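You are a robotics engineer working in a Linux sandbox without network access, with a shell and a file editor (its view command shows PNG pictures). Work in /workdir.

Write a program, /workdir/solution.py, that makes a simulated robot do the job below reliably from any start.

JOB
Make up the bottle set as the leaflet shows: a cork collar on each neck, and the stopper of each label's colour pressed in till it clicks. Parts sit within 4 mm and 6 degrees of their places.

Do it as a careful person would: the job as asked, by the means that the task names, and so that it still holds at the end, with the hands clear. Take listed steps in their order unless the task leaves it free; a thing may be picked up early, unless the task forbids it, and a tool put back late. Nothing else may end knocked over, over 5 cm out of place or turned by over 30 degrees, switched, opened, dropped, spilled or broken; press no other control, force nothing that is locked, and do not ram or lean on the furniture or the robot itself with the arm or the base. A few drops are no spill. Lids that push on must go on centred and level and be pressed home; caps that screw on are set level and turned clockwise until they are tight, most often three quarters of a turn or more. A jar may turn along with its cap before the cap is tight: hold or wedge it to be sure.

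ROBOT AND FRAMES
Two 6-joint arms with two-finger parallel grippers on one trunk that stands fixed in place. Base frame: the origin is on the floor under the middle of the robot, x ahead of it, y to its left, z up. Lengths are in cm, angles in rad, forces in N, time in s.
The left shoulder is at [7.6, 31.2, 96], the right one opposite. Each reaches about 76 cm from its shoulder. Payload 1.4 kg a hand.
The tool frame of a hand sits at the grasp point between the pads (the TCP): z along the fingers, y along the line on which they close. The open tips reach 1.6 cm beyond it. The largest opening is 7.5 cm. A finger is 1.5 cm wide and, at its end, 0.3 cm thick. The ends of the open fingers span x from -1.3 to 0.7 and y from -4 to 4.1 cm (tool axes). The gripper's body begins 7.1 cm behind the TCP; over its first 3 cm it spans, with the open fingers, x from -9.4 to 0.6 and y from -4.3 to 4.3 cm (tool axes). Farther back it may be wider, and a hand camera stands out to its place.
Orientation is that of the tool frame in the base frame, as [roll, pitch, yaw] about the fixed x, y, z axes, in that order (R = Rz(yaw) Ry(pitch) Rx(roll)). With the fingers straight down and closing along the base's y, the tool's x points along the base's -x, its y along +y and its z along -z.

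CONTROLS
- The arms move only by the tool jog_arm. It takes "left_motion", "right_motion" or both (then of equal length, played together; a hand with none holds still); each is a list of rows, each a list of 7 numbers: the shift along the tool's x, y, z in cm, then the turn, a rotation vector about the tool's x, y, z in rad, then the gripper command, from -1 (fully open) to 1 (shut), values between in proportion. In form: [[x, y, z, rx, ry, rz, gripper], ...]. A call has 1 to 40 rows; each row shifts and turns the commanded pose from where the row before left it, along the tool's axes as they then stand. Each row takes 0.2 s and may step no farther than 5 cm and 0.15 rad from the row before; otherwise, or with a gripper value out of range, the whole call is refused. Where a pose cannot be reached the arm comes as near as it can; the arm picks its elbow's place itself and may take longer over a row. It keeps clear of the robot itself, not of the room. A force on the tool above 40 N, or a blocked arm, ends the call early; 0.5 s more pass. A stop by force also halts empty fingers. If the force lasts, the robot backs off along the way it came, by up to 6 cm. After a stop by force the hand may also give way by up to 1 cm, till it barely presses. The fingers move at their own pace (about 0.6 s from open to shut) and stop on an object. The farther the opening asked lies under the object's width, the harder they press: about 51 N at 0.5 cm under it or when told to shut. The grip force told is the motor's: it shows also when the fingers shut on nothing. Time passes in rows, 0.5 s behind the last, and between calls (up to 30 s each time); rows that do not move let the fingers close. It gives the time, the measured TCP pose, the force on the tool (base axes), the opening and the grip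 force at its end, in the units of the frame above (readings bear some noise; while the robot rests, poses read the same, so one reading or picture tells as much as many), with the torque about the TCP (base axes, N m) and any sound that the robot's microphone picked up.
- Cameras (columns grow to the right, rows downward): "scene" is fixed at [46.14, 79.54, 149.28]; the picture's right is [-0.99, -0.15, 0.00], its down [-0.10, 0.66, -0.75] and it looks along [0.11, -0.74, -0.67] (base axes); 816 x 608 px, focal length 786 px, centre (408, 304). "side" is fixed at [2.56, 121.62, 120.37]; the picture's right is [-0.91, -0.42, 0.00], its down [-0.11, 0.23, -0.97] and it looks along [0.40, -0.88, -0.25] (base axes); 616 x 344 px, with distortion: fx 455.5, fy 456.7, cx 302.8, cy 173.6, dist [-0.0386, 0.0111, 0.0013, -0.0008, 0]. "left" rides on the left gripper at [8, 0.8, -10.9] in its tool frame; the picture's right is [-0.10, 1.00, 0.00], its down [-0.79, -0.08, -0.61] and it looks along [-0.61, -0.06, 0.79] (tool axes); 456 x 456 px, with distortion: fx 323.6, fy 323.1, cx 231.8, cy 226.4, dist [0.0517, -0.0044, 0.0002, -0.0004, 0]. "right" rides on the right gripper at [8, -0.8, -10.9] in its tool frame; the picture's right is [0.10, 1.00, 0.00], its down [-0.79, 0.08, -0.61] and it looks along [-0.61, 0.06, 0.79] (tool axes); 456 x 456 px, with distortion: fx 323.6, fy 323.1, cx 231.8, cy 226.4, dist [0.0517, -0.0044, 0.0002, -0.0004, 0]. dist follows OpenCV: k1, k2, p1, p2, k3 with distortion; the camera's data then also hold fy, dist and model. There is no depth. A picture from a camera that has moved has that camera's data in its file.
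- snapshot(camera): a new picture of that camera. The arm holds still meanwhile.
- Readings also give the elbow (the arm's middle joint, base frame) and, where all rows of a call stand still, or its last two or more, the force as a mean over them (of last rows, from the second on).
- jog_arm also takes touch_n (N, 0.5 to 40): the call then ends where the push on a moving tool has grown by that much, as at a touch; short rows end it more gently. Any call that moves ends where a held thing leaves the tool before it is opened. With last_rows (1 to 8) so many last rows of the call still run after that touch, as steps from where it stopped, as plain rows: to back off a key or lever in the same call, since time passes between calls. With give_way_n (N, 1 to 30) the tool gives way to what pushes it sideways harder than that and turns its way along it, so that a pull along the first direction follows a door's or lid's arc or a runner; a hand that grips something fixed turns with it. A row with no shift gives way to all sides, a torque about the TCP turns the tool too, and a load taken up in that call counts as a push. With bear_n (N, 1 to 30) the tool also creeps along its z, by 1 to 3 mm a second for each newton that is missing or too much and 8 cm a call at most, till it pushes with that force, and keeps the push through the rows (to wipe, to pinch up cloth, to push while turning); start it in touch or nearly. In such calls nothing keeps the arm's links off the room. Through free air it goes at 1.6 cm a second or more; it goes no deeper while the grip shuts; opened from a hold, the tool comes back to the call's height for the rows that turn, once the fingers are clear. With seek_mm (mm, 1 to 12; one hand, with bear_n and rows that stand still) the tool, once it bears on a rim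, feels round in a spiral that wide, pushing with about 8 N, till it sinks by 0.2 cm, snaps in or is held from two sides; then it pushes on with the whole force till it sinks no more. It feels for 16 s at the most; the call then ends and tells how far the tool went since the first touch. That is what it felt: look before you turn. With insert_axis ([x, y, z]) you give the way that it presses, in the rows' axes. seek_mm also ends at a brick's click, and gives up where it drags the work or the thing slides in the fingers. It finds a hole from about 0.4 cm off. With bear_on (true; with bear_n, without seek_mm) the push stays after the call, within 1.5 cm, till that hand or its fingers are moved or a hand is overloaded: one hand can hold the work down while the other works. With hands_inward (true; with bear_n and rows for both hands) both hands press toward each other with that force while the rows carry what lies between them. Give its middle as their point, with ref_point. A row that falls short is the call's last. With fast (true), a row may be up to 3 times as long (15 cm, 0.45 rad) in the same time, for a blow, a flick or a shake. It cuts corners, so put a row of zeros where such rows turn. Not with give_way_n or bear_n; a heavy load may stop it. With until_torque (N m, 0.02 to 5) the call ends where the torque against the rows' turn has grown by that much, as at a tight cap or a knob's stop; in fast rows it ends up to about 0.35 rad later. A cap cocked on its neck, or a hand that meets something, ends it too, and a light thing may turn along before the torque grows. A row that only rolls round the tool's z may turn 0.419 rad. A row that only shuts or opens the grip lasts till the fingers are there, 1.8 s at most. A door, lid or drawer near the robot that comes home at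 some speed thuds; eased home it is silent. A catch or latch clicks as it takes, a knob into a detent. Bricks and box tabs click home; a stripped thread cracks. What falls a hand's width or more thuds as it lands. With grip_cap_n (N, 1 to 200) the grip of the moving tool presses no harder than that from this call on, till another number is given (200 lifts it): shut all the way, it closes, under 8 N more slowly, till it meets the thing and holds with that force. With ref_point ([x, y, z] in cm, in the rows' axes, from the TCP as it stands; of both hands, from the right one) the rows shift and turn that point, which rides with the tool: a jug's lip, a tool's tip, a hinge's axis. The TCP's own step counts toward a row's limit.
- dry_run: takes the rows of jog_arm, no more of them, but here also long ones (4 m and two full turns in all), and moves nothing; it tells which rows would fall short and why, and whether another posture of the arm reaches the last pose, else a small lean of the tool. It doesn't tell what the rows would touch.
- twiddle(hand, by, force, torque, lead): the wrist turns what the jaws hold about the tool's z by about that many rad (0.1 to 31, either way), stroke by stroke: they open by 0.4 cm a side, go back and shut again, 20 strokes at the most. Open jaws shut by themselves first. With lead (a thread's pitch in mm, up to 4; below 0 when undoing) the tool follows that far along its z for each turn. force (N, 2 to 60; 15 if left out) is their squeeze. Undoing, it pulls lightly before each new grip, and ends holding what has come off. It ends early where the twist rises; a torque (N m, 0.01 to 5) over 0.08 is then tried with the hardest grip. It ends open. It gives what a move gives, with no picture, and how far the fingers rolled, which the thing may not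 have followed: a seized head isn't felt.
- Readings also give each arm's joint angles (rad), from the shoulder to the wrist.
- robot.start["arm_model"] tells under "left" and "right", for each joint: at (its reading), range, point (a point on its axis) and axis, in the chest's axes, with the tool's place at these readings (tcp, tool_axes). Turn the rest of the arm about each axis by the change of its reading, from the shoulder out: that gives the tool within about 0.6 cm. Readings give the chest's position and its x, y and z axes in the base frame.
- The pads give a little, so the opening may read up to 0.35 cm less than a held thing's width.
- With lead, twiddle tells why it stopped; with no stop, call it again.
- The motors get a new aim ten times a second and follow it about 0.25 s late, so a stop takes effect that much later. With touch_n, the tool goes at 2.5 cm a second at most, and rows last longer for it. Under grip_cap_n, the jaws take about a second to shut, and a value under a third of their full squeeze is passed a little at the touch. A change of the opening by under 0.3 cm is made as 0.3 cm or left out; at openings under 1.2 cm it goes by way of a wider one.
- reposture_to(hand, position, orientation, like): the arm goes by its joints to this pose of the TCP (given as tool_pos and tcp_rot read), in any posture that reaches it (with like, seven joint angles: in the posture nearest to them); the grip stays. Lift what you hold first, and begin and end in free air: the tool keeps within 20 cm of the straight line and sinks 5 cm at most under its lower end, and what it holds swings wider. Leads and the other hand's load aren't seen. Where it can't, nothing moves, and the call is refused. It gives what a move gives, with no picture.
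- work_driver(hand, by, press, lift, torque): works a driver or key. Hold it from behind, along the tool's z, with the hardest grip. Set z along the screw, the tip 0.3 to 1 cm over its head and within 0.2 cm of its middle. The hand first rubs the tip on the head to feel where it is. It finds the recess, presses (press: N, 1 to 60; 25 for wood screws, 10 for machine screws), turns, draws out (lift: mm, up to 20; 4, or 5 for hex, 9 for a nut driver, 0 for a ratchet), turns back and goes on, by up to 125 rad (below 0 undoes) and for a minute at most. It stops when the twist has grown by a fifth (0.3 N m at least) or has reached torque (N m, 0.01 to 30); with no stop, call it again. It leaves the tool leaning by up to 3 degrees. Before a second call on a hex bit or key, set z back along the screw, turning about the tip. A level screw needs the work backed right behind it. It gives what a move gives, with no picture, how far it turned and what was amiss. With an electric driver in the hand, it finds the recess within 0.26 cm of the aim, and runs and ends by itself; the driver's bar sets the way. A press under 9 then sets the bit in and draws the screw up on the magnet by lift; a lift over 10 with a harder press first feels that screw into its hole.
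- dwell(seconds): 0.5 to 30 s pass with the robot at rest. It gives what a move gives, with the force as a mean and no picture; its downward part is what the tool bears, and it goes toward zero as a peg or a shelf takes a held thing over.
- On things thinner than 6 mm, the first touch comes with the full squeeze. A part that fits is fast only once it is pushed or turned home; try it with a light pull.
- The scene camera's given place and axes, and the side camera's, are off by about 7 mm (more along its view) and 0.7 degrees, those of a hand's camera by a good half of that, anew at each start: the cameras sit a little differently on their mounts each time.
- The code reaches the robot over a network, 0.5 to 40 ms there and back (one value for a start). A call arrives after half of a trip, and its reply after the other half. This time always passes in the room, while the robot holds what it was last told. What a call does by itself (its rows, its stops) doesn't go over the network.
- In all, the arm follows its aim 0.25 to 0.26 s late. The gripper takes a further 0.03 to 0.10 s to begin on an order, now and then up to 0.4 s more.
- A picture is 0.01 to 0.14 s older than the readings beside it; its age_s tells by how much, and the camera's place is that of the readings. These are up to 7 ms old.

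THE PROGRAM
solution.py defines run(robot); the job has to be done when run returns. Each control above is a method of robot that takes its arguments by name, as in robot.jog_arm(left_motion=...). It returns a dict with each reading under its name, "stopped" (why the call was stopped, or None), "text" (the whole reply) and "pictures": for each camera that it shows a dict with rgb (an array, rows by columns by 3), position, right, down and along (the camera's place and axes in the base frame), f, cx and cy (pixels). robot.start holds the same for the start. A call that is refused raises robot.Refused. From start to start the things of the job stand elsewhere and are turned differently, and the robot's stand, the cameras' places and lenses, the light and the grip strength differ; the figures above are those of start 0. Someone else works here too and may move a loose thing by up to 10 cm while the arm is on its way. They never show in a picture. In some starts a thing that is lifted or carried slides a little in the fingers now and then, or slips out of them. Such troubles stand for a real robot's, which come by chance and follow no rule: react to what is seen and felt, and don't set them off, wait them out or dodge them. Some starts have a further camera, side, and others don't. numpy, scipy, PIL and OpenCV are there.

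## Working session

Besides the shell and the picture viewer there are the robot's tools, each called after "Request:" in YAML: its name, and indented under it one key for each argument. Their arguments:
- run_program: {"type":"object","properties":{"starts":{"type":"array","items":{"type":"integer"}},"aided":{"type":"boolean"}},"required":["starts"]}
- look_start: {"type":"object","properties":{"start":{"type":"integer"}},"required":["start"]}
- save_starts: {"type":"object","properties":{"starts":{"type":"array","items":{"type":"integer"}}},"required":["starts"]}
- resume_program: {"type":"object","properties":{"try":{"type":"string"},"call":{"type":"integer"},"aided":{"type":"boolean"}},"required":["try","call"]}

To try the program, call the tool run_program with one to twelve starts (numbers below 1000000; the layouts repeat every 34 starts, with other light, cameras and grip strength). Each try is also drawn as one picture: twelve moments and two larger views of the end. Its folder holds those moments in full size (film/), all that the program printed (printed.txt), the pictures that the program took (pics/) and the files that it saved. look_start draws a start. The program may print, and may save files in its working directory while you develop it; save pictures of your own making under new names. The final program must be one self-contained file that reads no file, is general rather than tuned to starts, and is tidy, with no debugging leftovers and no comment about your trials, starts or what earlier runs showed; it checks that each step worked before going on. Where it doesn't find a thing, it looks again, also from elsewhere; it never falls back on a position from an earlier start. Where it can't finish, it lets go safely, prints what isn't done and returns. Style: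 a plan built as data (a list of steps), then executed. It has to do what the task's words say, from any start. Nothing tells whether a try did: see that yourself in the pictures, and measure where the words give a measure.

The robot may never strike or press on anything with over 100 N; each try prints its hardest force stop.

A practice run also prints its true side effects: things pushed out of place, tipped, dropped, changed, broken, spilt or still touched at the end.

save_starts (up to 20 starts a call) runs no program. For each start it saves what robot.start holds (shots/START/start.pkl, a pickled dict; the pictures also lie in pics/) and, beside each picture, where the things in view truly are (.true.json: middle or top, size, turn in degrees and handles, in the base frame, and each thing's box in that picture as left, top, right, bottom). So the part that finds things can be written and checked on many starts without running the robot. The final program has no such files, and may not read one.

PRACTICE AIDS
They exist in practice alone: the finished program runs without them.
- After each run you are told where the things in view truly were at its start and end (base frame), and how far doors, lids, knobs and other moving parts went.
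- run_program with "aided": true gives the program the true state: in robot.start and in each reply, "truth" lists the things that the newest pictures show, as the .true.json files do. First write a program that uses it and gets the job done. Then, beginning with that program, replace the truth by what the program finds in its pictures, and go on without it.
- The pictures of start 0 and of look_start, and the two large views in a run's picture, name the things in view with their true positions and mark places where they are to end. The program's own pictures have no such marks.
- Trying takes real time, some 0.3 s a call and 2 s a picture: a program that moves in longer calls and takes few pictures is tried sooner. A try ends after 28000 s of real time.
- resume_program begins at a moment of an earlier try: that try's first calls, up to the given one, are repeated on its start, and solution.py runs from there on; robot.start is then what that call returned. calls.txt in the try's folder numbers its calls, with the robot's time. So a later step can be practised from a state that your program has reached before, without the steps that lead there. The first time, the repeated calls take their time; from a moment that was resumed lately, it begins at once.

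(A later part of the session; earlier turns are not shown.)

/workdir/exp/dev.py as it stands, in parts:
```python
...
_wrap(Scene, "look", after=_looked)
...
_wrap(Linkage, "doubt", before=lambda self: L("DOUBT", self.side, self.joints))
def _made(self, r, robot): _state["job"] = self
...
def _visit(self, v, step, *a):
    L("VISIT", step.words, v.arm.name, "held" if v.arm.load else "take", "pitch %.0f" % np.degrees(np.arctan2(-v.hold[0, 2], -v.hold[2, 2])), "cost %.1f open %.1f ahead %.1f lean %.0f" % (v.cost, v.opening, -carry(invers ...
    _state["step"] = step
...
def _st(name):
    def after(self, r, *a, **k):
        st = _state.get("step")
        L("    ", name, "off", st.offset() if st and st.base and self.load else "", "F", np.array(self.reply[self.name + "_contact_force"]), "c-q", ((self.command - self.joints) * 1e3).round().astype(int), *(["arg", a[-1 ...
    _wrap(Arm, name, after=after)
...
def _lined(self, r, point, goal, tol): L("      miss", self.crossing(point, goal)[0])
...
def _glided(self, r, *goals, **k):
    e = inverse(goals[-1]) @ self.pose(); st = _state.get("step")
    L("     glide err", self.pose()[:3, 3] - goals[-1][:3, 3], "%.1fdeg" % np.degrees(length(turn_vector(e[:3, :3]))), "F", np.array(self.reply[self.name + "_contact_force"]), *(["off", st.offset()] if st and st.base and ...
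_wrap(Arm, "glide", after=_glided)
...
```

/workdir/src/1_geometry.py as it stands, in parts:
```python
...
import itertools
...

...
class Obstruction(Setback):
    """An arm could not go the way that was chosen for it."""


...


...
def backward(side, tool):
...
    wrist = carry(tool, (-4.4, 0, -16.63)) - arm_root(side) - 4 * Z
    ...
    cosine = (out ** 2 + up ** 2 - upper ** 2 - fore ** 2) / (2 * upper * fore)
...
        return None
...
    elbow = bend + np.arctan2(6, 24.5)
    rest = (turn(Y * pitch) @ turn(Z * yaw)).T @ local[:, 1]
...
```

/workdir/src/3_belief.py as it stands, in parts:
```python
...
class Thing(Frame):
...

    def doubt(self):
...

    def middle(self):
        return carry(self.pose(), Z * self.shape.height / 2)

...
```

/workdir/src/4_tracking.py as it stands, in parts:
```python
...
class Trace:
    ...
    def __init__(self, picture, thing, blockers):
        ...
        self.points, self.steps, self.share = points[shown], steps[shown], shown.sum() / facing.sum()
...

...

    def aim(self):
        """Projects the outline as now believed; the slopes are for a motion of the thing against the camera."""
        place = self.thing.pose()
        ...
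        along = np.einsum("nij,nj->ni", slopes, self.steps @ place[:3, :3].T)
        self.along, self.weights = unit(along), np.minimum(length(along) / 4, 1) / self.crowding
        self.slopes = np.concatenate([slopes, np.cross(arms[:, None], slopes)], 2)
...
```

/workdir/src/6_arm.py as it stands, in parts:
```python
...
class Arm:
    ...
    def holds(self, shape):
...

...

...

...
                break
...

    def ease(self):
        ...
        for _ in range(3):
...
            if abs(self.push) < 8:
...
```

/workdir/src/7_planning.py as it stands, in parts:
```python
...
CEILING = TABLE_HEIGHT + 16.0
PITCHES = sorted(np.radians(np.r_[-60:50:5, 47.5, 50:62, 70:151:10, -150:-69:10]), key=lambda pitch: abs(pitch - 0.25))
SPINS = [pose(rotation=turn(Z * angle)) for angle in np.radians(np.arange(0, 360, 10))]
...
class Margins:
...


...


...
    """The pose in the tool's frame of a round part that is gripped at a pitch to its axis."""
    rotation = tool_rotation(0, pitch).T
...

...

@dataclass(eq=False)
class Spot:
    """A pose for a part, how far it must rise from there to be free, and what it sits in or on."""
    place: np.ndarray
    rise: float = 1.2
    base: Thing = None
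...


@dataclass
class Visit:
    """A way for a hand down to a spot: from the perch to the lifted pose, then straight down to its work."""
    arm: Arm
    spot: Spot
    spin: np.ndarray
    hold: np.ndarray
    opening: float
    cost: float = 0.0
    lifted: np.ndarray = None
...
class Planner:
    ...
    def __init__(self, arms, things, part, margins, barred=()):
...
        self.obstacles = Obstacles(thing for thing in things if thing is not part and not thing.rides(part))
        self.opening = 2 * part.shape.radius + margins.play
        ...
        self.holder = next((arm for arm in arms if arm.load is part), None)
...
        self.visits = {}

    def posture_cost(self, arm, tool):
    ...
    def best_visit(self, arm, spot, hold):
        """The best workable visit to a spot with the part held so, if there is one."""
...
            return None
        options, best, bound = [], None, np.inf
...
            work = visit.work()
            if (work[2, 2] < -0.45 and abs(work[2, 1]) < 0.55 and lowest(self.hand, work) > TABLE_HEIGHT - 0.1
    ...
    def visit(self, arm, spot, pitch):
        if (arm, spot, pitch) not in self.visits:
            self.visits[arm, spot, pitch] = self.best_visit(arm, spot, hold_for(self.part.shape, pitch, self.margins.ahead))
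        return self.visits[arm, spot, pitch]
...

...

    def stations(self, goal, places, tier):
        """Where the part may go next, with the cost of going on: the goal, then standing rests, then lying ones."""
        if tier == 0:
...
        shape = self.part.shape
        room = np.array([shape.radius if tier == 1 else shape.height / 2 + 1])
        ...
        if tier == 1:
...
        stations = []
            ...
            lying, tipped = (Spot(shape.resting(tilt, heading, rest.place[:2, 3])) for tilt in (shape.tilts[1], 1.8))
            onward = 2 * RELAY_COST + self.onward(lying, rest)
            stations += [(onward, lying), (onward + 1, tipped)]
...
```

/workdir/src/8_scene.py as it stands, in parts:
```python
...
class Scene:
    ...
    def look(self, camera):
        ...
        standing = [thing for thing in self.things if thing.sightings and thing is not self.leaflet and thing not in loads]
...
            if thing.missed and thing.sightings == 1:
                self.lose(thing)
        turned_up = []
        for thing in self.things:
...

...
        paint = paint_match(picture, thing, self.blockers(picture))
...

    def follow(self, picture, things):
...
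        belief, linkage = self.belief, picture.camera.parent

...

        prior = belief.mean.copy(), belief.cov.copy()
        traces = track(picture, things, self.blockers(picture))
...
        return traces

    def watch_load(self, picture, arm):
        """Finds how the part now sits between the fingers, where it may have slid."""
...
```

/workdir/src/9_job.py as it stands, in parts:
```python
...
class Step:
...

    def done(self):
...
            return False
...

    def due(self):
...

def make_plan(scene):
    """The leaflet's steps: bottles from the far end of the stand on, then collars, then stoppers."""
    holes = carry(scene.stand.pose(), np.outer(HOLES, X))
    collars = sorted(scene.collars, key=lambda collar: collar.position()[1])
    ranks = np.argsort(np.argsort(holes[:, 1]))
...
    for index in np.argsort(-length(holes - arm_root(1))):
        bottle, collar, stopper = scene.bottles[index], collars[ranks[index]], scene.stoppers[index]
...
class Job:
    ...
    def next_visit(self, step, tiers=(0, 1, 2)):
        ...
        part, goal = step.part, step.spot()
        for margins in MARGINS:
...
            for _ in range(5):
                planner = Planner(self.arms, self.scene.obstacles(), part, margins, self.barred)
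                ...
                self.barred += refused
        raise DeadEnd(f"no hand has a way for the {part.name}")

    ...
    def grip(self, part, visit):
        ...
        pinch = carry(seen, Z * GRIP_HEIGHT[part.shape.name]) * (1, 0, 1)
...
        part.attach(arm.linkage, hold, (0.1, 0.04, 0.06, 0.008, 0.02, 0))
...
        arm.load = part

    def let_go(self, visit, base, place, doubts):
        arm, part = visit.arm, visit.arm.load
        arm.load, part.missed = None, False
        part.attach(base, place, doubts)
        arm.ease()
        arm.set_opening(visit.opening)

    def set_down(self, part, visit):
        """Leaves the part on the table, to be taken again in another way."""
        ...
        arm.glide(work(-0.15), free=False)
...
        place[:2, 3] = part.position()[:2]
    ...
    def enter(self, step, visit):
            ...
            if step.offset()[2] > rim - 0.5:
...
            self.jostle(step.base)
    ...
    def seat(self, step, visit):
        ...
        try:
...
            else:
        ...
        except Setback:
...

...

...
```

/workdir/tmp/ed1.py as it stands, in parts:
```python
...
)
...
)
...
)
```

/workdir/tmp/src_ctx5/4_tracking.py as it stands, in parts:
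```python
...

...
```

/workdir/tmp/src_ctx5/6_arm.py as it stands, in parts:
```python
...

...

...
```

```bash
cd /workdir
cat > tmp/ed2.py <<'EOF'
exec(open('/workdir/tmp/sub.py').read())
sub('src/1_geometry.py',
('''    """An arm could not go the way that was chosen for it."""
''','''    """An arm could not go the way that was chosen for it."""


class DeadEnd(Setback):
    """As things stand, trying again would not help."""
'''),
('''    """The joint angles for a tool pose, or None where the arm is too short."""''',
 '''    """The joint angles for a tool pose; a stretched arm where it is a little too short, and None beyond that."""'''),
('''    if abs(cosine) > 1:
        return None
    bend = np.arccos(cosine)
    shoulder = np.arctan2(out, up) - np.arctan2(fore * np.sin(bend), upper + fore * cosine)
''','''    if not -1 < cosine < 1.06:
        return None
    bend = np.arccos(min(cosine, 0.997))
    shoulder = np.arctan2(out, up) - np.arctan2(fore * np.sin(bend), upper + fore * np.cos(bend))
'''))
sub('src/3_belief.py',
('''    def middle(self):
''','''    def doubt(self):
        """Allows that the thing sits high or askew in its seat."""
        self.belief.loosen(self.block, (0.1, 0.1, 0.6, 0.08, 0.08, 0))

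    def middle(self):
'''))
sub('src/4_tracking.py',
('''        self.support = 0.0

    def aim(self):
''','''        self.support, self.crowding = 0.0, 1.0
        self.end_on = bool(thing.shape.walls) and abs(unit(own_eye - Z * thing.shape.height / 2)[2]) > 0.96
        if thing.shape.walls:
            self.crowding = self.overlaps(place)

    def overlaps(self, place):
        """How many pieces of the outline fall on each piece in the picture, so that no edge counts twice."""
        pixels = self.picture.project(carry(place, self.points))
        spans = self.picture.project(carry(place, self.points + self.steps * 0.01)) * 100 - pixels * 100
        apart, along = pixels[:, None] - pixels, unit(spans)
        beside = (apart * along[:, ::-1] * (-1, 1)).sum(2)
        ahead = np.abs((apart * along).sum(2)) / (length(spans) + 1e-6)
        return (np.exp(-(beside / 2) ** 2) * (1 - ahead).clip(0)).sum(1)

    def aim(self):
'''),
("np.minimum(length(along) / 4, 1)","np.minimum(length(along) / 4, 1) / self.crowding"),
)
sub('src/8_scene.py',
('''        merits = {}
        for thing, trace in self.follow(picture, standing).items():
            if trace.share > 0.5 and steep(picture, thing.middle()):
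                paint = paint_match(picture, thing, self.blockers(picture))
                merits[thing] = float(trace.support * (max(paint, trace.support) if thing.sightings >= 2 else paint))
                thing.missed = merits[thing] < 0.18
                thing.sightings += merits[thing] > 0.3
                if thing.missed and thing.sightings == 1:
                    self.lose(thing)
            elif trace.share > 0.25 and trace.support > 0.55:
                thing.missed = False
''','''        merits = {thing: self.verdict(picture, trace) for thing, trace in self.follow(picture, standing).items()}
        merits = {thing: float(merit) for thing, merit in merits.items() if merit is not None}
        for thing, merit in merits.items():
            thing.missed = merit < 0.18
            thing.sightings += merit > 0.3
            if thing.missed and thing.sightings == 1:
                self.lose(thing)
'''))
s=open('/workdir/src/8_scene.py').read()
a=s.index('    def follow(self, picture, things):'); b=s.index('    def watch_load(')
s=s[:a]+'''    def verdict(self, picture, trace):
        """How well a picture bears out a thing's place and colours, or None where it cannot tell."""
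        thing, familiar = trace.thing, trace.thing.sightings >= 2
        near = length(picture.camera.position() - thing.middle()) < 25
        if trace.share < 0.5 or not (near or steep(picture, thing.middle())):
            return trace.support if familiar and trace.share > 0.25 and trace.support > 0.55 else None
        if trace.end_on and thing.shape is BOTTLE:
            return trace.support if trace.support < 0.1 or (familiar and trace.support > 0.45) else None
        paint = paint_match(picture, thing, self.blockers(picture))
        return trace.support * (max(paint, trace.support) if familiar else paint)

    def follow(self, picture, things):
        """Tracks the things; where they are off, it tries if doubting the arm or their seating explains that."""
        belief, linkage = self.belief, picture.camera.parent

        def agreement(traces, witnesses):
            heard = [traces[thing] for thing in witnesses if thing in traces and not traces[thing].end_on]
            shares = np.array([trace.share for trace in heard])
            return shares @ [trace.support for trace in heard] / shares.sum() if shares.sum() > 0.25 else np.nan

        prior = belief.mean.copy(), belief.cov.copy()
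        traces = track(picture, things, self.blockers(picture))
        outcome, suspects = (belief.mean, belief.cov), [(linkage, things)] if linkage else []
        suspects += [(thing, [thing] + [rider for rider in things if rider.rides(thing)])
                     for thing in traces if thing.parent and traces[thing].share > 0.5]
        for suspect, witnesses in suspects:
            before = agreement(traces, witnesses)
            if before < 0.5:
                belief.mean, belief.cov = prior[0].copy(), prior[1].copy()
                suspect.doubt()
                retried = track(picture, things, self.blockers(picture))
                if agreement(retried, witnesses) > max(0.58, before + 0.2):
                    return retried
                belief.mean, belief.cov = outcome
        return traces

'''+s[b:]
open('/workdir/src/8_scene.py','w').write(s)

sub('src/6_arm.py',
("return abs(self.width + 0.12 - 2 * shape.radius) < 0.3","return -0.7 < self.width - 2 * shape.radius < 0.35"),
('''    def press(self, start, force):
        """Pushes straight down with about a force, by leaning the command on from a start."""
        goal = start + force * self.levers(self.joints) * (1 / self.STIFFNESS + Linkage.YIELD[0])
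        self.play([*np.linspace(self.command, goal, 4)[1:], goal])
''','''    def lean_to(self, command):
        self.play([*np.linspace(self.command, command, 4)[1:], command])

    def press(self, forces, enough=lambda: False):
        """Pushes straight down with one force after another till it is enough, then lets up; the hand keeps its place."""
        start, rest, trim = (self.command + self.order(self.joints)) / 2, self.joints, np.zeros(6)
        slopes = twists_at(self.pose()[:3, 3], self.linkage.joint_motions())[:2]
        for force in forces:
            torques = force * self.levers(rest)
            self.lean_to(start + trim + torques * (1 / self.STIFFNESS + Linkage.YIELD[0]))
            if enough() or self.push > 32:
                break
            drift = slopes @ (self.joints - rest - torques * Linkage.YIELD[0])
            trim[[0, 3]] -= np.linalg.solve(slopes[:, [0, 3]], drift).clip((-0.005, -0.03), (0.005, 0.03))
        self.lean_to(start)
'''),
("self.play([*np.linspace(self.command, self.joints - self.DROOP, 4)[1:]])","self.lean_to(self.joints - self.DROOP)"),
)

sub('src/7_planning.py',
("np.r_[-60:45:5, 45:63:2.5, 70:151:10, -150:-69:10]","np.r_[-60:50:5, 47.5, 50:62, 70:151:10, -150:-69:10]"),
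('''    """The fingers' play round a part, the gaps kept to things and the table, the elbow's least bend, and the pinch."""
''','''    """How much room a grip has; the later ones of the list are for parts that are hemmed in or far away."""
'''),
('''    play: float
    gap: float
    table: float
    elbow: float
    pinch: np.ndarray


MARGINS = (Margins(2.2, 0.3, 0.8, 0.5, PINCH), Margins(1.2, 0.3, 0.5, 0.42, PINCH),
           Margins(0.8, -0.15, 0.2, 0.35, PINCH + (-0.25, 0, 0.35)))


def hold_for(shape, pitch, pinch):
''','''    play: float  # of the open fingers round the part
    gap: float  # between the hand and other things
    table: float  # between the hand's body and the table
    elbow: float  # its least bend
    ahead: float = 0.0  # of the part's axis beyond the pinch
    leans: tuple = (0.0,)  # of the hand to either side, as it takes the part


MARGINS = (Margins(2.2, 0.3, 0.8, 0.5), Margins(1.2, 0.3, 0.5, 0.42), Margins(1.0, 0.0, 0.25, 0.42, 0.4),
           Margins(1.0, 0.2, 0.2, 0.42, 0.9, (0.0, -0.35, 0.35)), Margins(0.8, 0.2, 0.2, 0.38, 1.3, (0.0, -0.45, 0.45)),
           Margins(0.8, -0.15, 0.1, 0.35, 0.4), Margins(0.8, 0.0, 0.1, 0.35, 1.7))


def hold_for(shape, pitch, ahead=0.0, pinch=PINCH):
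'''),
("return pose(pinch - rotation @ Z * GRIP_HEIGHT[shape.name], rotation)","return pose(pinch + rotation @ (ahead, 0, -GRIP_HEIGHT[shape.name]), rotation)"),
('''    base: Thing = None


@dataclass
class Visit''','''    base: Thing = None
    leans: tuple = (0.0,)


@dataclass
class Visit'''),
('''        self.arms, self.part, self.margins, self.barred = arms, part, margins, barred
''','''        self.part, self.margins, self.barred = part, margins, barred
        self.arms = [arm for arm in arms if arm.load in (None, part)]
'''),
('''        options, best, bound = [], None, np.inf
        for spin in SPINS:
            visit = Visit(arm, spot, spin, hold, self.opening)
''','''        if spot.base and length(carry(inverse(hold), PINCH)[:2]) > 0.85:
            return None
        options, best, bound = [], None, np.inf
        grip = pose(Z * GRIP_HEIGHT[self.part.shape.name])
        for lean, spin in itertools.product((grip @ pose(rotation=turn(X * lean)) @ inverse(grip) for lean in spot.leans), SPINS):
            visit = Visit(arm, spot, spin @ lean, hold, self.opening)
'''),
("hold_for(self.part.shape, pitch, self.margins.pinch)","hold_for(self.part.shape, pitch, self.margins.ahead)"),
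('''        if tier == 0:
            return [(0.0, goal)]
''','''        if tier == 0:
            return [(0.0, goal)] if goal else []
'''),
("return [(RELAY_COST + self.transfer(rest, goal)[0], rest) for rest in rests]",
 "return [(RELAY_COST + (self.onward(rest, goal) if goal else 0.03 * rank), rest) for rank, rest in enumerate(rests)]"),
("self.transfer(lying, rest)[0]","self.onward(lying, rest)"),
('''    def stations(self, goal, places, tier):
''','''    def onward(self, start, goal):
        """The cost of a later move, which has no need to reach ahead."""
        return (self.successor or self).transfer(start, goal)[0]

    def stations(self, goal, places, tier):
'''),
('''        self.visits = {}
''','''        self.successor = Planner(arms, things, part, replace(margins, ahead=0.0), barred) if margins.ahead else None
        self.visits = {}
'''),
)
sub('src/1_geometry.py',("from dataclasses import dataclass, field","from dataclasses import dataclass, field, replace"))

sub('src/9_job.py',
('''    def done(self):
        upright = self.part.local()[2, 2] > np.cos(0.075)
        return self.part.parent is self.base and (self.clicked if self.clicks else upright and self.offset()[2] < 0.35)
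''','''    def done(self):
        if self.part.parent is not self.base:
            return False
        lean = length(self.part.local()[:2, 2]) * self.part.shape.height
        return self.clicked if self.clicks else lean < 0.8 and self.offset()[2] < 0.35
'''),
('''def make_plan(scene):
    """The leaflet's steps: bottles from the far end of the stand on, then collars, then stoppers."""
''','''@dataclass(eq=False)
class Fetch:
    """Brings a part from the end of the arms' reach to a handy place, before bottles in the stand bar the way."""
    words: str
    part: Thing
    stage, base, clicked = 0, None, False

    def spot(self):
        return None

    def due(self):
        distance = min(length((self.part.position() - arm_root(side))[:2]) for side in SIDES.values())
        return self.part.sightings > 0 and not isinstance(self.part.parent, Thing) and distance > 66


def make_plan(scene):
    """The leaflet's steps: bottles from the far end of the stand on, then collars, then stoppers."""
'''),
('''    plan = []
    for index''','''    plan = [Fetch(f"bring the {part.name} nearer", part) for part in scene.collars + scene.stoppers]
    for index'''),
('''        start = Spot(part.pose(), goal.rise, step.base) if part.parent is step.base else Spot(part.pose())
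        for margins in MARGINS:
''','''        for margins in MARGINS:
            seated = goal and part.parent is step.base
            start = Spot(part.pose(), goal.rise, step.base) if seated else Spot(part.pose(), leans=margins.leans)
'''),
('raise Setback(f"no hand has a way','raise DeadEnd(f"no hand has a way'),
('''        hold = hold_for(part.shape, np.arctan2(-seen[0, 2], -seen[2, 2]), pinch)
        part.attach(arm.linkage, hold, (0.1, 0.04, 0.06, 0.008, 0.02, 0))
''','''        hold = hold_for(part.shape, np.arctan2(-seen[0, 2], -seen[2, 2]), pinch=pinch)
        part.attach(arm.linkage, hold, (0.1, 0.04, 0.06, 0.008, 0.02, 0))
        off_middle = np.sqrt(max(0, part.shape.radius ** 2 - (arm.width / 2 + 0.08) ** 2))
        self.belief.loosen(part.block, off_middle * np.c_[np.r_[0.7 * hold[:3, 0], 0, 0, 0], np.r_[0, 0, 0, 0.2 * Y]])
'''),
("arm.press(arm.command, 1.5)","arm.press([2])"),
("arm.press(arm.command, 2.5)","arm.lean_to(arm.command + 2.5 * arm.levers(arm.joints) / arm.STIFFNESS)"),
('''            arm.ease()
        raise Obstruction''','''            arm.ease()
            arm.linkage.doubt()
            self.belief.loosen(part.block, np.c_[np.r_[0.2 * part.local()[:3, 0], 0, 0, 0]])
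        raise Obstruction'''),
('''        start = (arm.command + arm.order(arm.joints)) / 2
        for force in range(6, 48, 5) if step.clicks else (4, 8, 12, 16):
            if arm.heard_click or arm.push > 32 or (not step.clicks and force > 4 and step.offset()[2] < 0.25):
                break
            arm.press(start, force)
        home = arm.heard_click if step.clicks else step.offset()[2] < 0.5
        arm.press(start, 0)
        self.jostle(step.base)
        if not home:
''','''        try:
            if step.clicks:
                arm.press(range(6, 48, 5), lambda: arm.heard_click)
            else:
                arm.press((4, 8, 12, 16), lambda: step.offset()[2] < 0.25)
        except Setback:
            if not arm.heard_click:
                raise
        self.jostle(step.base)
        if not (arm.heard_click if step.clicks else step.offset()[2] < 0.5):
'''),
('''        arm, part = visit.arm, visit.arm.load
        arm.ease()
        arm.load, part.missed = None, False
        part.attach(base, place, doubts)
''','''        arm, part = visit.arm, visit.arm.load
        arm.load, part.missed = None, False
        part.attach(base, place, doubts)
        arm.ease()
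'''),
('''        self.let_go(visit, step.base, pose(step.seat), self.SEATED_DOUBTS[part.shape])
        step.clicked = arm.heard_click
''','''        step.clicked = arm.heard_click
        self.let_go(visit, step.base, pose(step.seat), self.SEATED_DOUBTS[part.shape])
'''),
("over_seat = arm.load is step.part and length","over_seat = step.base and arm.load is step.part and length"),
('''        for thing in (self.scene.stand, step.base, part):
''','''        for thing in filter(None, (self.scene.stand, step.base, part)):
'''),
('''                raise Setback(f"the {thing.name} is nowhere to be seen")''','''                raise DeadEnd(f"the {thing.name} is nowhere to be seen")'''),
("                setbacks += 1\n","                setbacks += 3 if isinstance(setback, DeadEnd) else 1\n"),
('''            if step.done() and self.locate(stand):''','''            if step.base and step.done() and self.locate(stand):'''),
("if not step.done()] if plan","if step.base and not step.done()] if plan"),
)
sub('exp/dev.py',
('st.offset() if st and self.load else ""','st.offset() if st and st.base and self.load else ""'),
('if st and self.load and length','if st and st.base and self.load and length'),
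('if name in ("press", "set_opening")','if name == "set_opening"'),
('for _n in ("line_up", "sink", "press", "ease", "set_opening"): _st(_n)','for _n in ("line_up", "sink", "lean_to", "set_opening"): _st(_n)'),
('"cost %.1f open %.1f" % (v.cost, v.opening)','"cost %.1f open %.1f ahead %.1f lean %.0f" % (v.cost, v.opening, -carry(inverse(v.hold), PINCH)[0], np.degrees(np.arcsin(v.work()[2, 1])))'),
('_wrap(Linkage, "doubt",','_wrap(Thing, "doubt", before=lambda self: L("DOUBT", self.name))\n_wrap(Linkage, "doubt",'),
)
EOF
python3 tmp/ed2.py && ./build.sh exp/dev.py
```

```text
2003 solution.py
```

```bash
cd /workdir/tmp && export OMP_NUM_THREADS=1 OPENBLAS_NUM_THREADS=1; python3 - <<'EOF'
s=open('t4.py').read()
s=s[:s.index("if __name__")]+'''if __name__=='__main__':
  for a in sys.argv[1:]:
    i,bent=(a+':0').split(':')[:2]; i=int(i)
    J=world(i);S=J.scene;out=[];t0=time.time()
    for arm in J.arms: J.belief.mean[arm.linkage.root.block.start:arm.linkage.terms[0].stop]+=float(bent)*np.array(Linkage.BENT_WRIST)
    for st in make_plan(S):
        if not st.base and not st.due(): continue
        o='' if st.base else 'F:'
        for k in range(4):
            for lv,play in enumerate(MARGINS):
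                v=Planner(J.arms,S.obstacles(),st.part,play).next_visits(Spot(st.part.pose(),leans=play.leans),st.spot(),S.free_places())
                if v: break
            if not v: o+='---';break
            o+='%s%+d%s'%(v[0].arm.name[0],round(np.degrees(np.arctan2(-v[0].hold[0,2],-v[0].hold[2,2]))),'*%d'%lv if lv else '')+('(%.0f)'%(v[0].cost+v[1].cost) if v[0].cost+v[1].cost>1.5 else '')
            if abs(v[0].work()[2,1])>.2: o+='L'
            if v[1].spot.base: st.part.attach(st.base,pose(st.seat),np.zeros(6));break
            st.part.attach(None,v[1].spot.place,np.zeros(6));o+='>%d,%d'%tuple(v[1].spot.place[:2,3])
            if not st.base: break
        out.append(o)
    print(a,' '.join(out),'%.0fs'%(time.time()-t0),flush=True)
'''
open('t4.py','w').write(s)
EOF
(python3 t4.py 0 0:-1 0:-1.7 3:-1.5 9:-1.5 > a.txt 2>&1 &  python3 t4.py 27 27:-1 27:-1.7 17:-1.5 12 > b.txt 2>&1; wait); cat a.txt b.txt
```

```text
0 F:r+52*1(2)>47,0 l+30 l+25 l+20 l+35 r+35 l+45 l+45 l+15 l+35 r+48 l+35(3) l+20 8s
0:-1 F:r+53*3(2)>47,0 l+30 l+30 l+20 l+40 r+40 l+45 l+48 l+20 l+35 r+50 l+35(4) l+20 8s
0:-1.7 F:r+54*6(2)>47,0 l+35 l+30 l+20 l+40 r+40 l+45 l+48 l+20 l+35 r+50 l+35*2(7) l+20 15s
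3:-1.5 F:r+51>62,-15 F:r+53>52,-25 l+20 l+30 l+15 l+15 r+35 r+45 r+52*1(5) l+45(2) l+20 r+45 l+53 l+35 35s
9:-1.5 F:r+57>47,0 l+35 l+25 l+20 l+48 r+40 l+35 r+48(2)>47,20l+25 l+20 r+40 l+30 l+25 l+25 8s
27 F:r+50>67,-20 F:r+56*3(4)L>47,-5 l+48 l+40 l+30 l+40 r+35 r+30 l+30 l+25 r+25 r+30 r+40 l+25 7s
27:-1 F:r+51(2)>67,-20 F:r+58*3(8)L>47,-5 l+50 l+40 l+30 l+45 r+40 r+35 l+35 l+30 r+30 r+35 r+40 l+30 6s
27:-1.7 F:r+52*1(2)>67,-20 F:r+56*4(6)L>47,-5 l+53 l+40 l+35 l+45 r+40 r+35 l+35 l+30 r+30 r+35 r+45 l+30 7s
17:-1.5 F:r+58>47,5 l+35 l+30 l+30 l+25 l+35 l+40 r+30>42,10l+30 l+48 l+35 l+35 l+30 l+30 8s
12 l+20 l+15 l+10 l+15 r+40 r+30 l+25 l+15 l+48(4)L r+30 l+15 r+20 14s
```

```bash
cd /workdir && export OMP_NUM_THREADS=1 OPENBLAS_NUM_THREADS=1; cat > tmp/t15.py <<'EOF'
exec(open('/workdir/tmp/core.py').read())
from multiprocessing import Pool
log=[]
for cls in (Thing,Linkage):
    def wrap(f):
        def g(self): log.append(getattr(self,'name','arm')); f(self)
        return g
    cls.doubt=wrap(cls.doubt)
_f=Scene.follow
def follow(self,pic,things):
    c=self.belief.cov.diagonal().copy()
    r=_f(self,pic,things); self.tr=r; self.acc=bool(log) and (self.belief.cov.diagonal()>c*1.3+1e-7).any(); return r
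Scene.follow=follow
_w=Scene.watch_load
def wl(self,pic,arm):
    p=arm.load.local()[:3,3]; _w(self,pic,arm); self.held=(short(self,arm.load),Trace(pic,arm.load,self.blockers(pic)).measure(2),length(p-arm.load.local()[:3,3]),arm.load.missed)
Scene.watch_load=wl
def one(a):
    run,n=a; log.clear()
    scene,name,d=load_state(run,n); scene.held=None
    new=scene.look(name)
    return run,n,list(log),scene.acc,[(short(scene,t),round(float(tr.support),2),round(tr.share,2),t.missed,bool(t.parent)) for t,tr in scene.tr.items()],scene.held,[short(scene,t) for t in new]
if __name__=='__main__':
    jobs=[(f.split('/')[3],int(f[-7:-4])) for f in sorted(glob.glob('/workdir/runs/%s*/s0*.pkl'%sys.argv[1]))]
    jobs=[j for j in jobs if j[1]>6]
    with Pool(2) as p: res=p.map(one,jobs,8)
    pickle.dump(res,open('/workdir/tmp/t15.pkl','wb'))
    print(len(res),'doubted',sum(bool(r[2]) for r in res))
    for r in res:
        if r[3] or any(t[3] for t in r[4]) or r[6] or (r[5] and (r[5][1]<0.5 or r[5][2]>0.25)): print(r[0][4:],r[1],r[2],'ACC' if r[3] else '',[t[:4] for t in r[4] if t[3] or (t[1]<.5 and t[2]>.3)],r[5] and (r[5][0],*np.round(r[5][1:],2).tolist()),r[6])
    for k in ('C','whiteS','redS','clearB','greenB'):
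        print(k,np.percentile([t[1] for r in res for t in r[4] if t[0].startswith(k) and t[2]>.5],[1,10,50]),np.percentile([r[5][1] for r in res if r[5] and r[5][0].startswith(k)],[0,10,50]))
EOF
time python3 tmp/t15.py 020 2>&1 | sed 's/np.float[0-9]*//g' | tail -40
```

```text
635 doubted 13
start0 59 ['arm']  [('whiteS', 0.0, (1.0), True)] None []
start0 60 []  [('whiteS', 0.0, (1.0), False)] None ['whiteS']
start18 14 []  [] None ['clearB']
start18 16 []  [] None ['clearB']
start18 18 []  [] None ['clearB']
start18 20 []  [] None ['clearB']
start18 41 []  [] None ['clearB']
start18 90 ['cork collar'] ACC [] ('blackS', 0.85, 0.02, 0.0) []
start18 91 ['cork collar'] ACC [] ('blackS', 0.82, 0.03, 0.0) []
start20 34 []  [] ('C0', 0.46, 0.0, 0.0) []
start20 51 []  [] ('C3', 0.8, 0.25, 0.0) []
start21 65 []  [] ('redS', 0.55, 0.44, 0.0) []
start23 52 []  [] ('C1', 0.74, 0.27, 0.0) []
start23 74 []  [] ('whiteS', 0.47, 0.17, 0.0) []
start6 64 []  [] ('whiteS', 0.86, 0.25, 0.0) []
start7 73 ['cork collar'] ACC [] None []
C [0.52 0.66 0.78] [0.459 0.576 0.723]
whiteS [0.157 0.59  0.74 ] [0.467 0.554 0.709]
redS [0.501 0.61  0.73 ] [0.548 0.698 0.795]
clearB [0.203 0.51  0.67 ] [0.624 0.695 0.768]
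greenB [0.647 0.725 0.81 ] [0.73  0.766 0.864]
real	2m10.461s
user	4m15.158s
sys	0m1.682s
```

```bash
cd /workdir && export OMP_NUM_THREADS=1 OPENBLAS_NUM_THREADS=1; cat > tmp/t16.py <<'EOF'
exec(open('/workdir/tmp/core.py').read())
ims=[]
for run,n in (('020_start18',90),('020_start18',91),('020_start7',73)):
    scene,name,d=load_state(run,n); scene.look(name)
    print(run,n,[(c.local()[:3,3].round(2).tolist(),round(float(np.degrees(np.arccos(c.local()[2,2]))),1)) for c in scene.collars if c.parent and isinstance(c.parent,Thing)])
for run,n in (('020_start21',65),('020_start20',33),('020_start20',34),('020_start23',52)):
    scene,name,d=load_state(run,n); arm=next(a for a in scene.arms if a.name==name); part=arm.load; h0=part.local()
    if n==33: scene.belief.loosen(part.block,0.4*np.c_[np.r_[0.7*h0[:3,0],0,0,0],np.r_[0,0,0,0.2*Y]])
    scene.look(name); pic=Picture(d,scene.cameras[name]); tr=Trace(pic,part,scene.blockers(pic)); tr.measure(2)
    print(run,n,[(carry(h,Z*GRIP_HEIGHT[part.shape.name]),np.degrees(np.arctan2(-h[0,2],-h[2,2])).round(1)) for h in (h0,part.local())])
    im=overlay(pic,[tr],3); u=(pic.project(part.middle())*3).astype(int).clip(190,1368-190); ims.append(im[u[1]-190:u[1]+190,u[0]-190:u[0]+190])
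tile(ims,4)
rng=np.random.default_rng(0)
for run in ('020_start6','020_start19','020_start21'):
    last=max(int(f[-7:-4]) for f in glob.glob('/workdir/runs/%s/s0*.pkl'%run))
    for k in range(4):
        scene,name,d=load_state(run,last); b=scene.bottles[k]; a=rng.uniform(0,6.28)
        b.home=pose(b.home[:3,3],turn(0.14*np.array([np.cos(a),np.sin(a),0]))); scene.look(name)
        print(run[4:],b.name,'tilt left %.1f'%np.degrees(np.arccos(b.local()[2,2])),[t.name for t in scene.things if t.missed],end=' | ')
    print()
EOF
python3 tmp/t16.py | sed 's/np.float[0-9]*//g; s/array//g'
```

```text
020_start18 90 [([-0.05, 0.03, 7.74], 0.6), ([-0.03, -0.08, 7.79], 0.2), ([-0.08, -0.04, 7.77], 0.2), ([-0.0, 0.02, 7.76], 0.5)]
020_start18 91 [([-0.05, 0.03, 7.74], 0.5), ([-0.03, -0.08, 7.79], 0.3), ([-0.08, -0.04, 7.77], 0.2), ([-0.02, 0.01, 7.78], 0.4)]
020_start7 73 [([0.09, 0.04, 7.75], 0.2), ([0.1, 0.05, 7.76], 0.3), ([0.05, 0.04, 7.75], 0.2), ([-0.1, -0.06, 7.66], 2.3)]
020_start21 65 [(([0.186, 0.   , 1.09 ]), (34.9)), (([-0.223, -0.008,  0.928]), (34.8))]
020_start20 33 [(([-0.017,  0.   ,  0.83 ]), (47.6)), (([ 0.317, -0.008,  0.395]), (47.9))]
020_start20 34 [(([-0.17 ,  0.015,  0.804]), (51.4)), (([-0.169,  0.015,  0.804]), (51.4))]
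020_start23 52 [(([0.445, 0.   , 0.881]), (20.7)), (([0.195, 0.   , 0.899]), (19.7))]
start6 green bottle tilt left 8.0 ['red stopper', 'cork collar'] | start6 brown bottle tilt left 7.9 ['black stopper'] | start6 blue bottle tilt left 7.9 ['white stopper', 'cork collar'] | start6 clear bottle tilt left 8.1 [] | 
start19 green bottle tilt left 8.1 ['red stopper', 'cork collar'] | start19 brown bottle tilt left 8.2 ['black stopper', 'cork collar'] | start19 blue bottle tilt left 8.0 ['white stopper', 'cork collar'] | start19 clear bottle tilt left 8.2 [] | 
start21 green bottle tilt left 8.0 ['red stopper'] | start21 brown bottle tilt left 8.1 ['black stopper', 'cork collar'] | start21 blue bottle tilt left 8.1 ['white stopper', 'cork collar'] | start21 clear bottle tilt left 8.0 ['yellow stopper', 'cork collar'] | 
```

View /workdir/tmp/a.png

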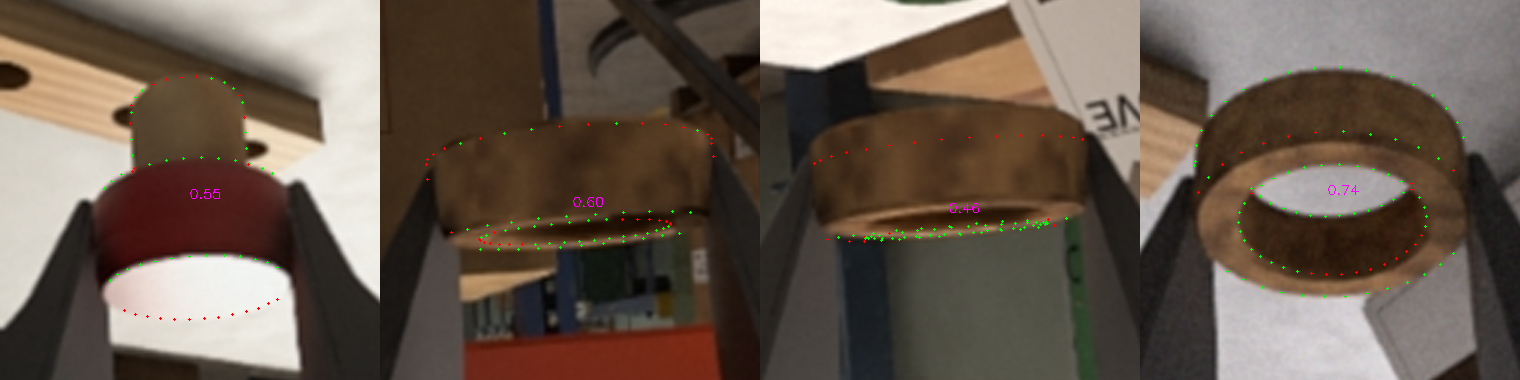

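```bash
cd /workdir && export OMP_NUM_THREADS=1 OPENBLAS_NUM_THREADS=1; python3 - <<'EOF'
exec(open('/workdir/tmp/sub.py').read())
sub('src/8_scene.py',('''        suspects += [(thing, [thing] + [rider for rider in things if rider.rides(thing)])
                     for thing in traces if thing.parent and traces[thing].share > 0.5]
''','''        suspects += [(thing, [thing] + [rider for rider in things if rider.rides(thing)]) for thing in traces if thing.parent]
'''))
EOF
cat > tmp/t16.py <<'EOF'
exec(open('/workdir/tmp/core.py').read())
rng=np.random.default_rng(0)
_t=track
def track(p,things,bl,least=0.4):
    r=_t(p,things,bl,least)
    if p.camera.belief is scene.belief and len(things)>1: calls.append([(round(float(tr.support),2),round(float(tr.share),2)) for t,tr in r.items() if t is b or t.rides(b)])
    return r
for run in ('020_start6','020_start19','020_start21'):
    last=max(int(f[-7:-4]) for f in glob.glob('/workdir/runs/%s/s0*.pkl'%run))
    for k in range(4):
        scene,name,d=load_state(run,last); b=scene.bottles[k]; a=rng.uniform(0,6.28); calls=[]
        b.home=pose(b.home[:3,3],turn(0.14*np.array([np.cos(a),np.sin(a),0]))); scene.look(name)
        print(run[4:],b.name,'tilt left %.1f'%np.degrees(np.arccos(b.local()[2,2])),[t.name for t in scene.things if t.missed],calls[:2])
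EOF
python3 tmp/t16.py; python3 tmp/sum.py 020 | grep start
```

```text
start6 green bottle tilt left 0.1 [] [[(0.15, 0.47), (0.01, 0.77), (0.17, 0.62)], [(0.73, 0.45), (0.78, 0.78), (0.71, 0.61)]]
start6 brown bottle tilt left 7.9 ['black stopper'] [[(0.11, 0.48), (0.02, 0.77), (0.15, 0.45)], [(0.67, 0.43), (0.23, 0.56), (0.65, 0.28)]]
start6 blue bottle tilt left 0.1 [] [[(0.24, 0.45), (0.03, 0.81), (0.29, 0.58)], [(0.78, 0.48), (0.78, 0.78), (0.81, 0.61)]]
start6 clear bottle tilt left 7.2 [] [[(0.22, 0.28)], [(0.67, 0.25), (0.46, 0.11)]]
start19 green bottle tilt left 0.6 [] [[(0.09, 0.44), (0.0, 0.79), (0.05, 0.56)], [(0.7, 0.45), (0.77, 0.79), (0.57, 0.58)]]
start19 brown bottle tilt left 8.2 ['black stopper', 'cork collar'] [[(0.31, 0.42), (0.14, 0.84), (0.29, 0.56)], [(0.57, 0.45), (0.19, 0.85), (0.44, 0.55)]]
start19 blue bottle tilt left 0.3 [] [[(0.09, 0.48), (0.01, 0.77), (0.07, 0.63)], [(0.78, 0.48), (0.77, 0.76), (0.55, 0.6)]]
start19 clear bottle tilt left 1.5 [] [[(0.16, 0.26), (0.0, 0.33), (0.03, 0.29)], [(0.78, 0.23), (0.65, 0.16)]]
start21 green bottle tilt left 8.0 ['red stopper'] [[(0.03, 0.14), (0.09, 0.74), (0.04, 0.39)], [(0.46, 0.11), (0.42, 0.45), (0.21, 0.39)]]
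start21 brown bottle tilt left 8.1 ['black stopper', 'cork collar'] [[(0.21, 0.44), (0.14, 0.77), (0.09, 0.62)], [(0.57, 0.29), (0.14, 0.78), (0.44, 0.58)]]
start21 blue bottle tilt left 0.4 [] [[(0.18, 0.48), (0.05, 0.78), (0.11, 0.59)], [(0.68, 0.46), (0.72, 0.81), (0.72, 0.59)]]
start21 clear bottle tilt left 0.4 [] [[(0.24, 0.39), (0.05, 0.87), (0.1, 0.54)], [(0.79, 0.43), (0.71, 0.84), (0.74, 0.55)]]
020_start0 visits 23 sinks 10 doubt 0 looks 81 end  645.3
020_start6 visits 26 sinks 12 doubt 0 looks 86 end  554.5
020_start7 visits 24 sinks 13 doubt 0 looks 80 end  527.0
020_start18 visits 31 sinks 13 doubt 0 looks 99 end  674.1
020_start19 visits 24 sinks 12 doubt 0 looks 81 end  528.0
020_start20 visits 26 sinks 12 doubt 0 looks 86 end  539.5
020_start21 visits 26 sinks 12 doubt 0 looks 87 end  563.0
020_start23 visits 25 sinks 13 doubt 0 looks 83 end  564.5
```

```bash
cd /workdir && ./build.sh exp/dev.py && rm -f runs/01[0-8]_*/o0*.jpg; echo ok
```

```text
2002 solution.py
ok
```

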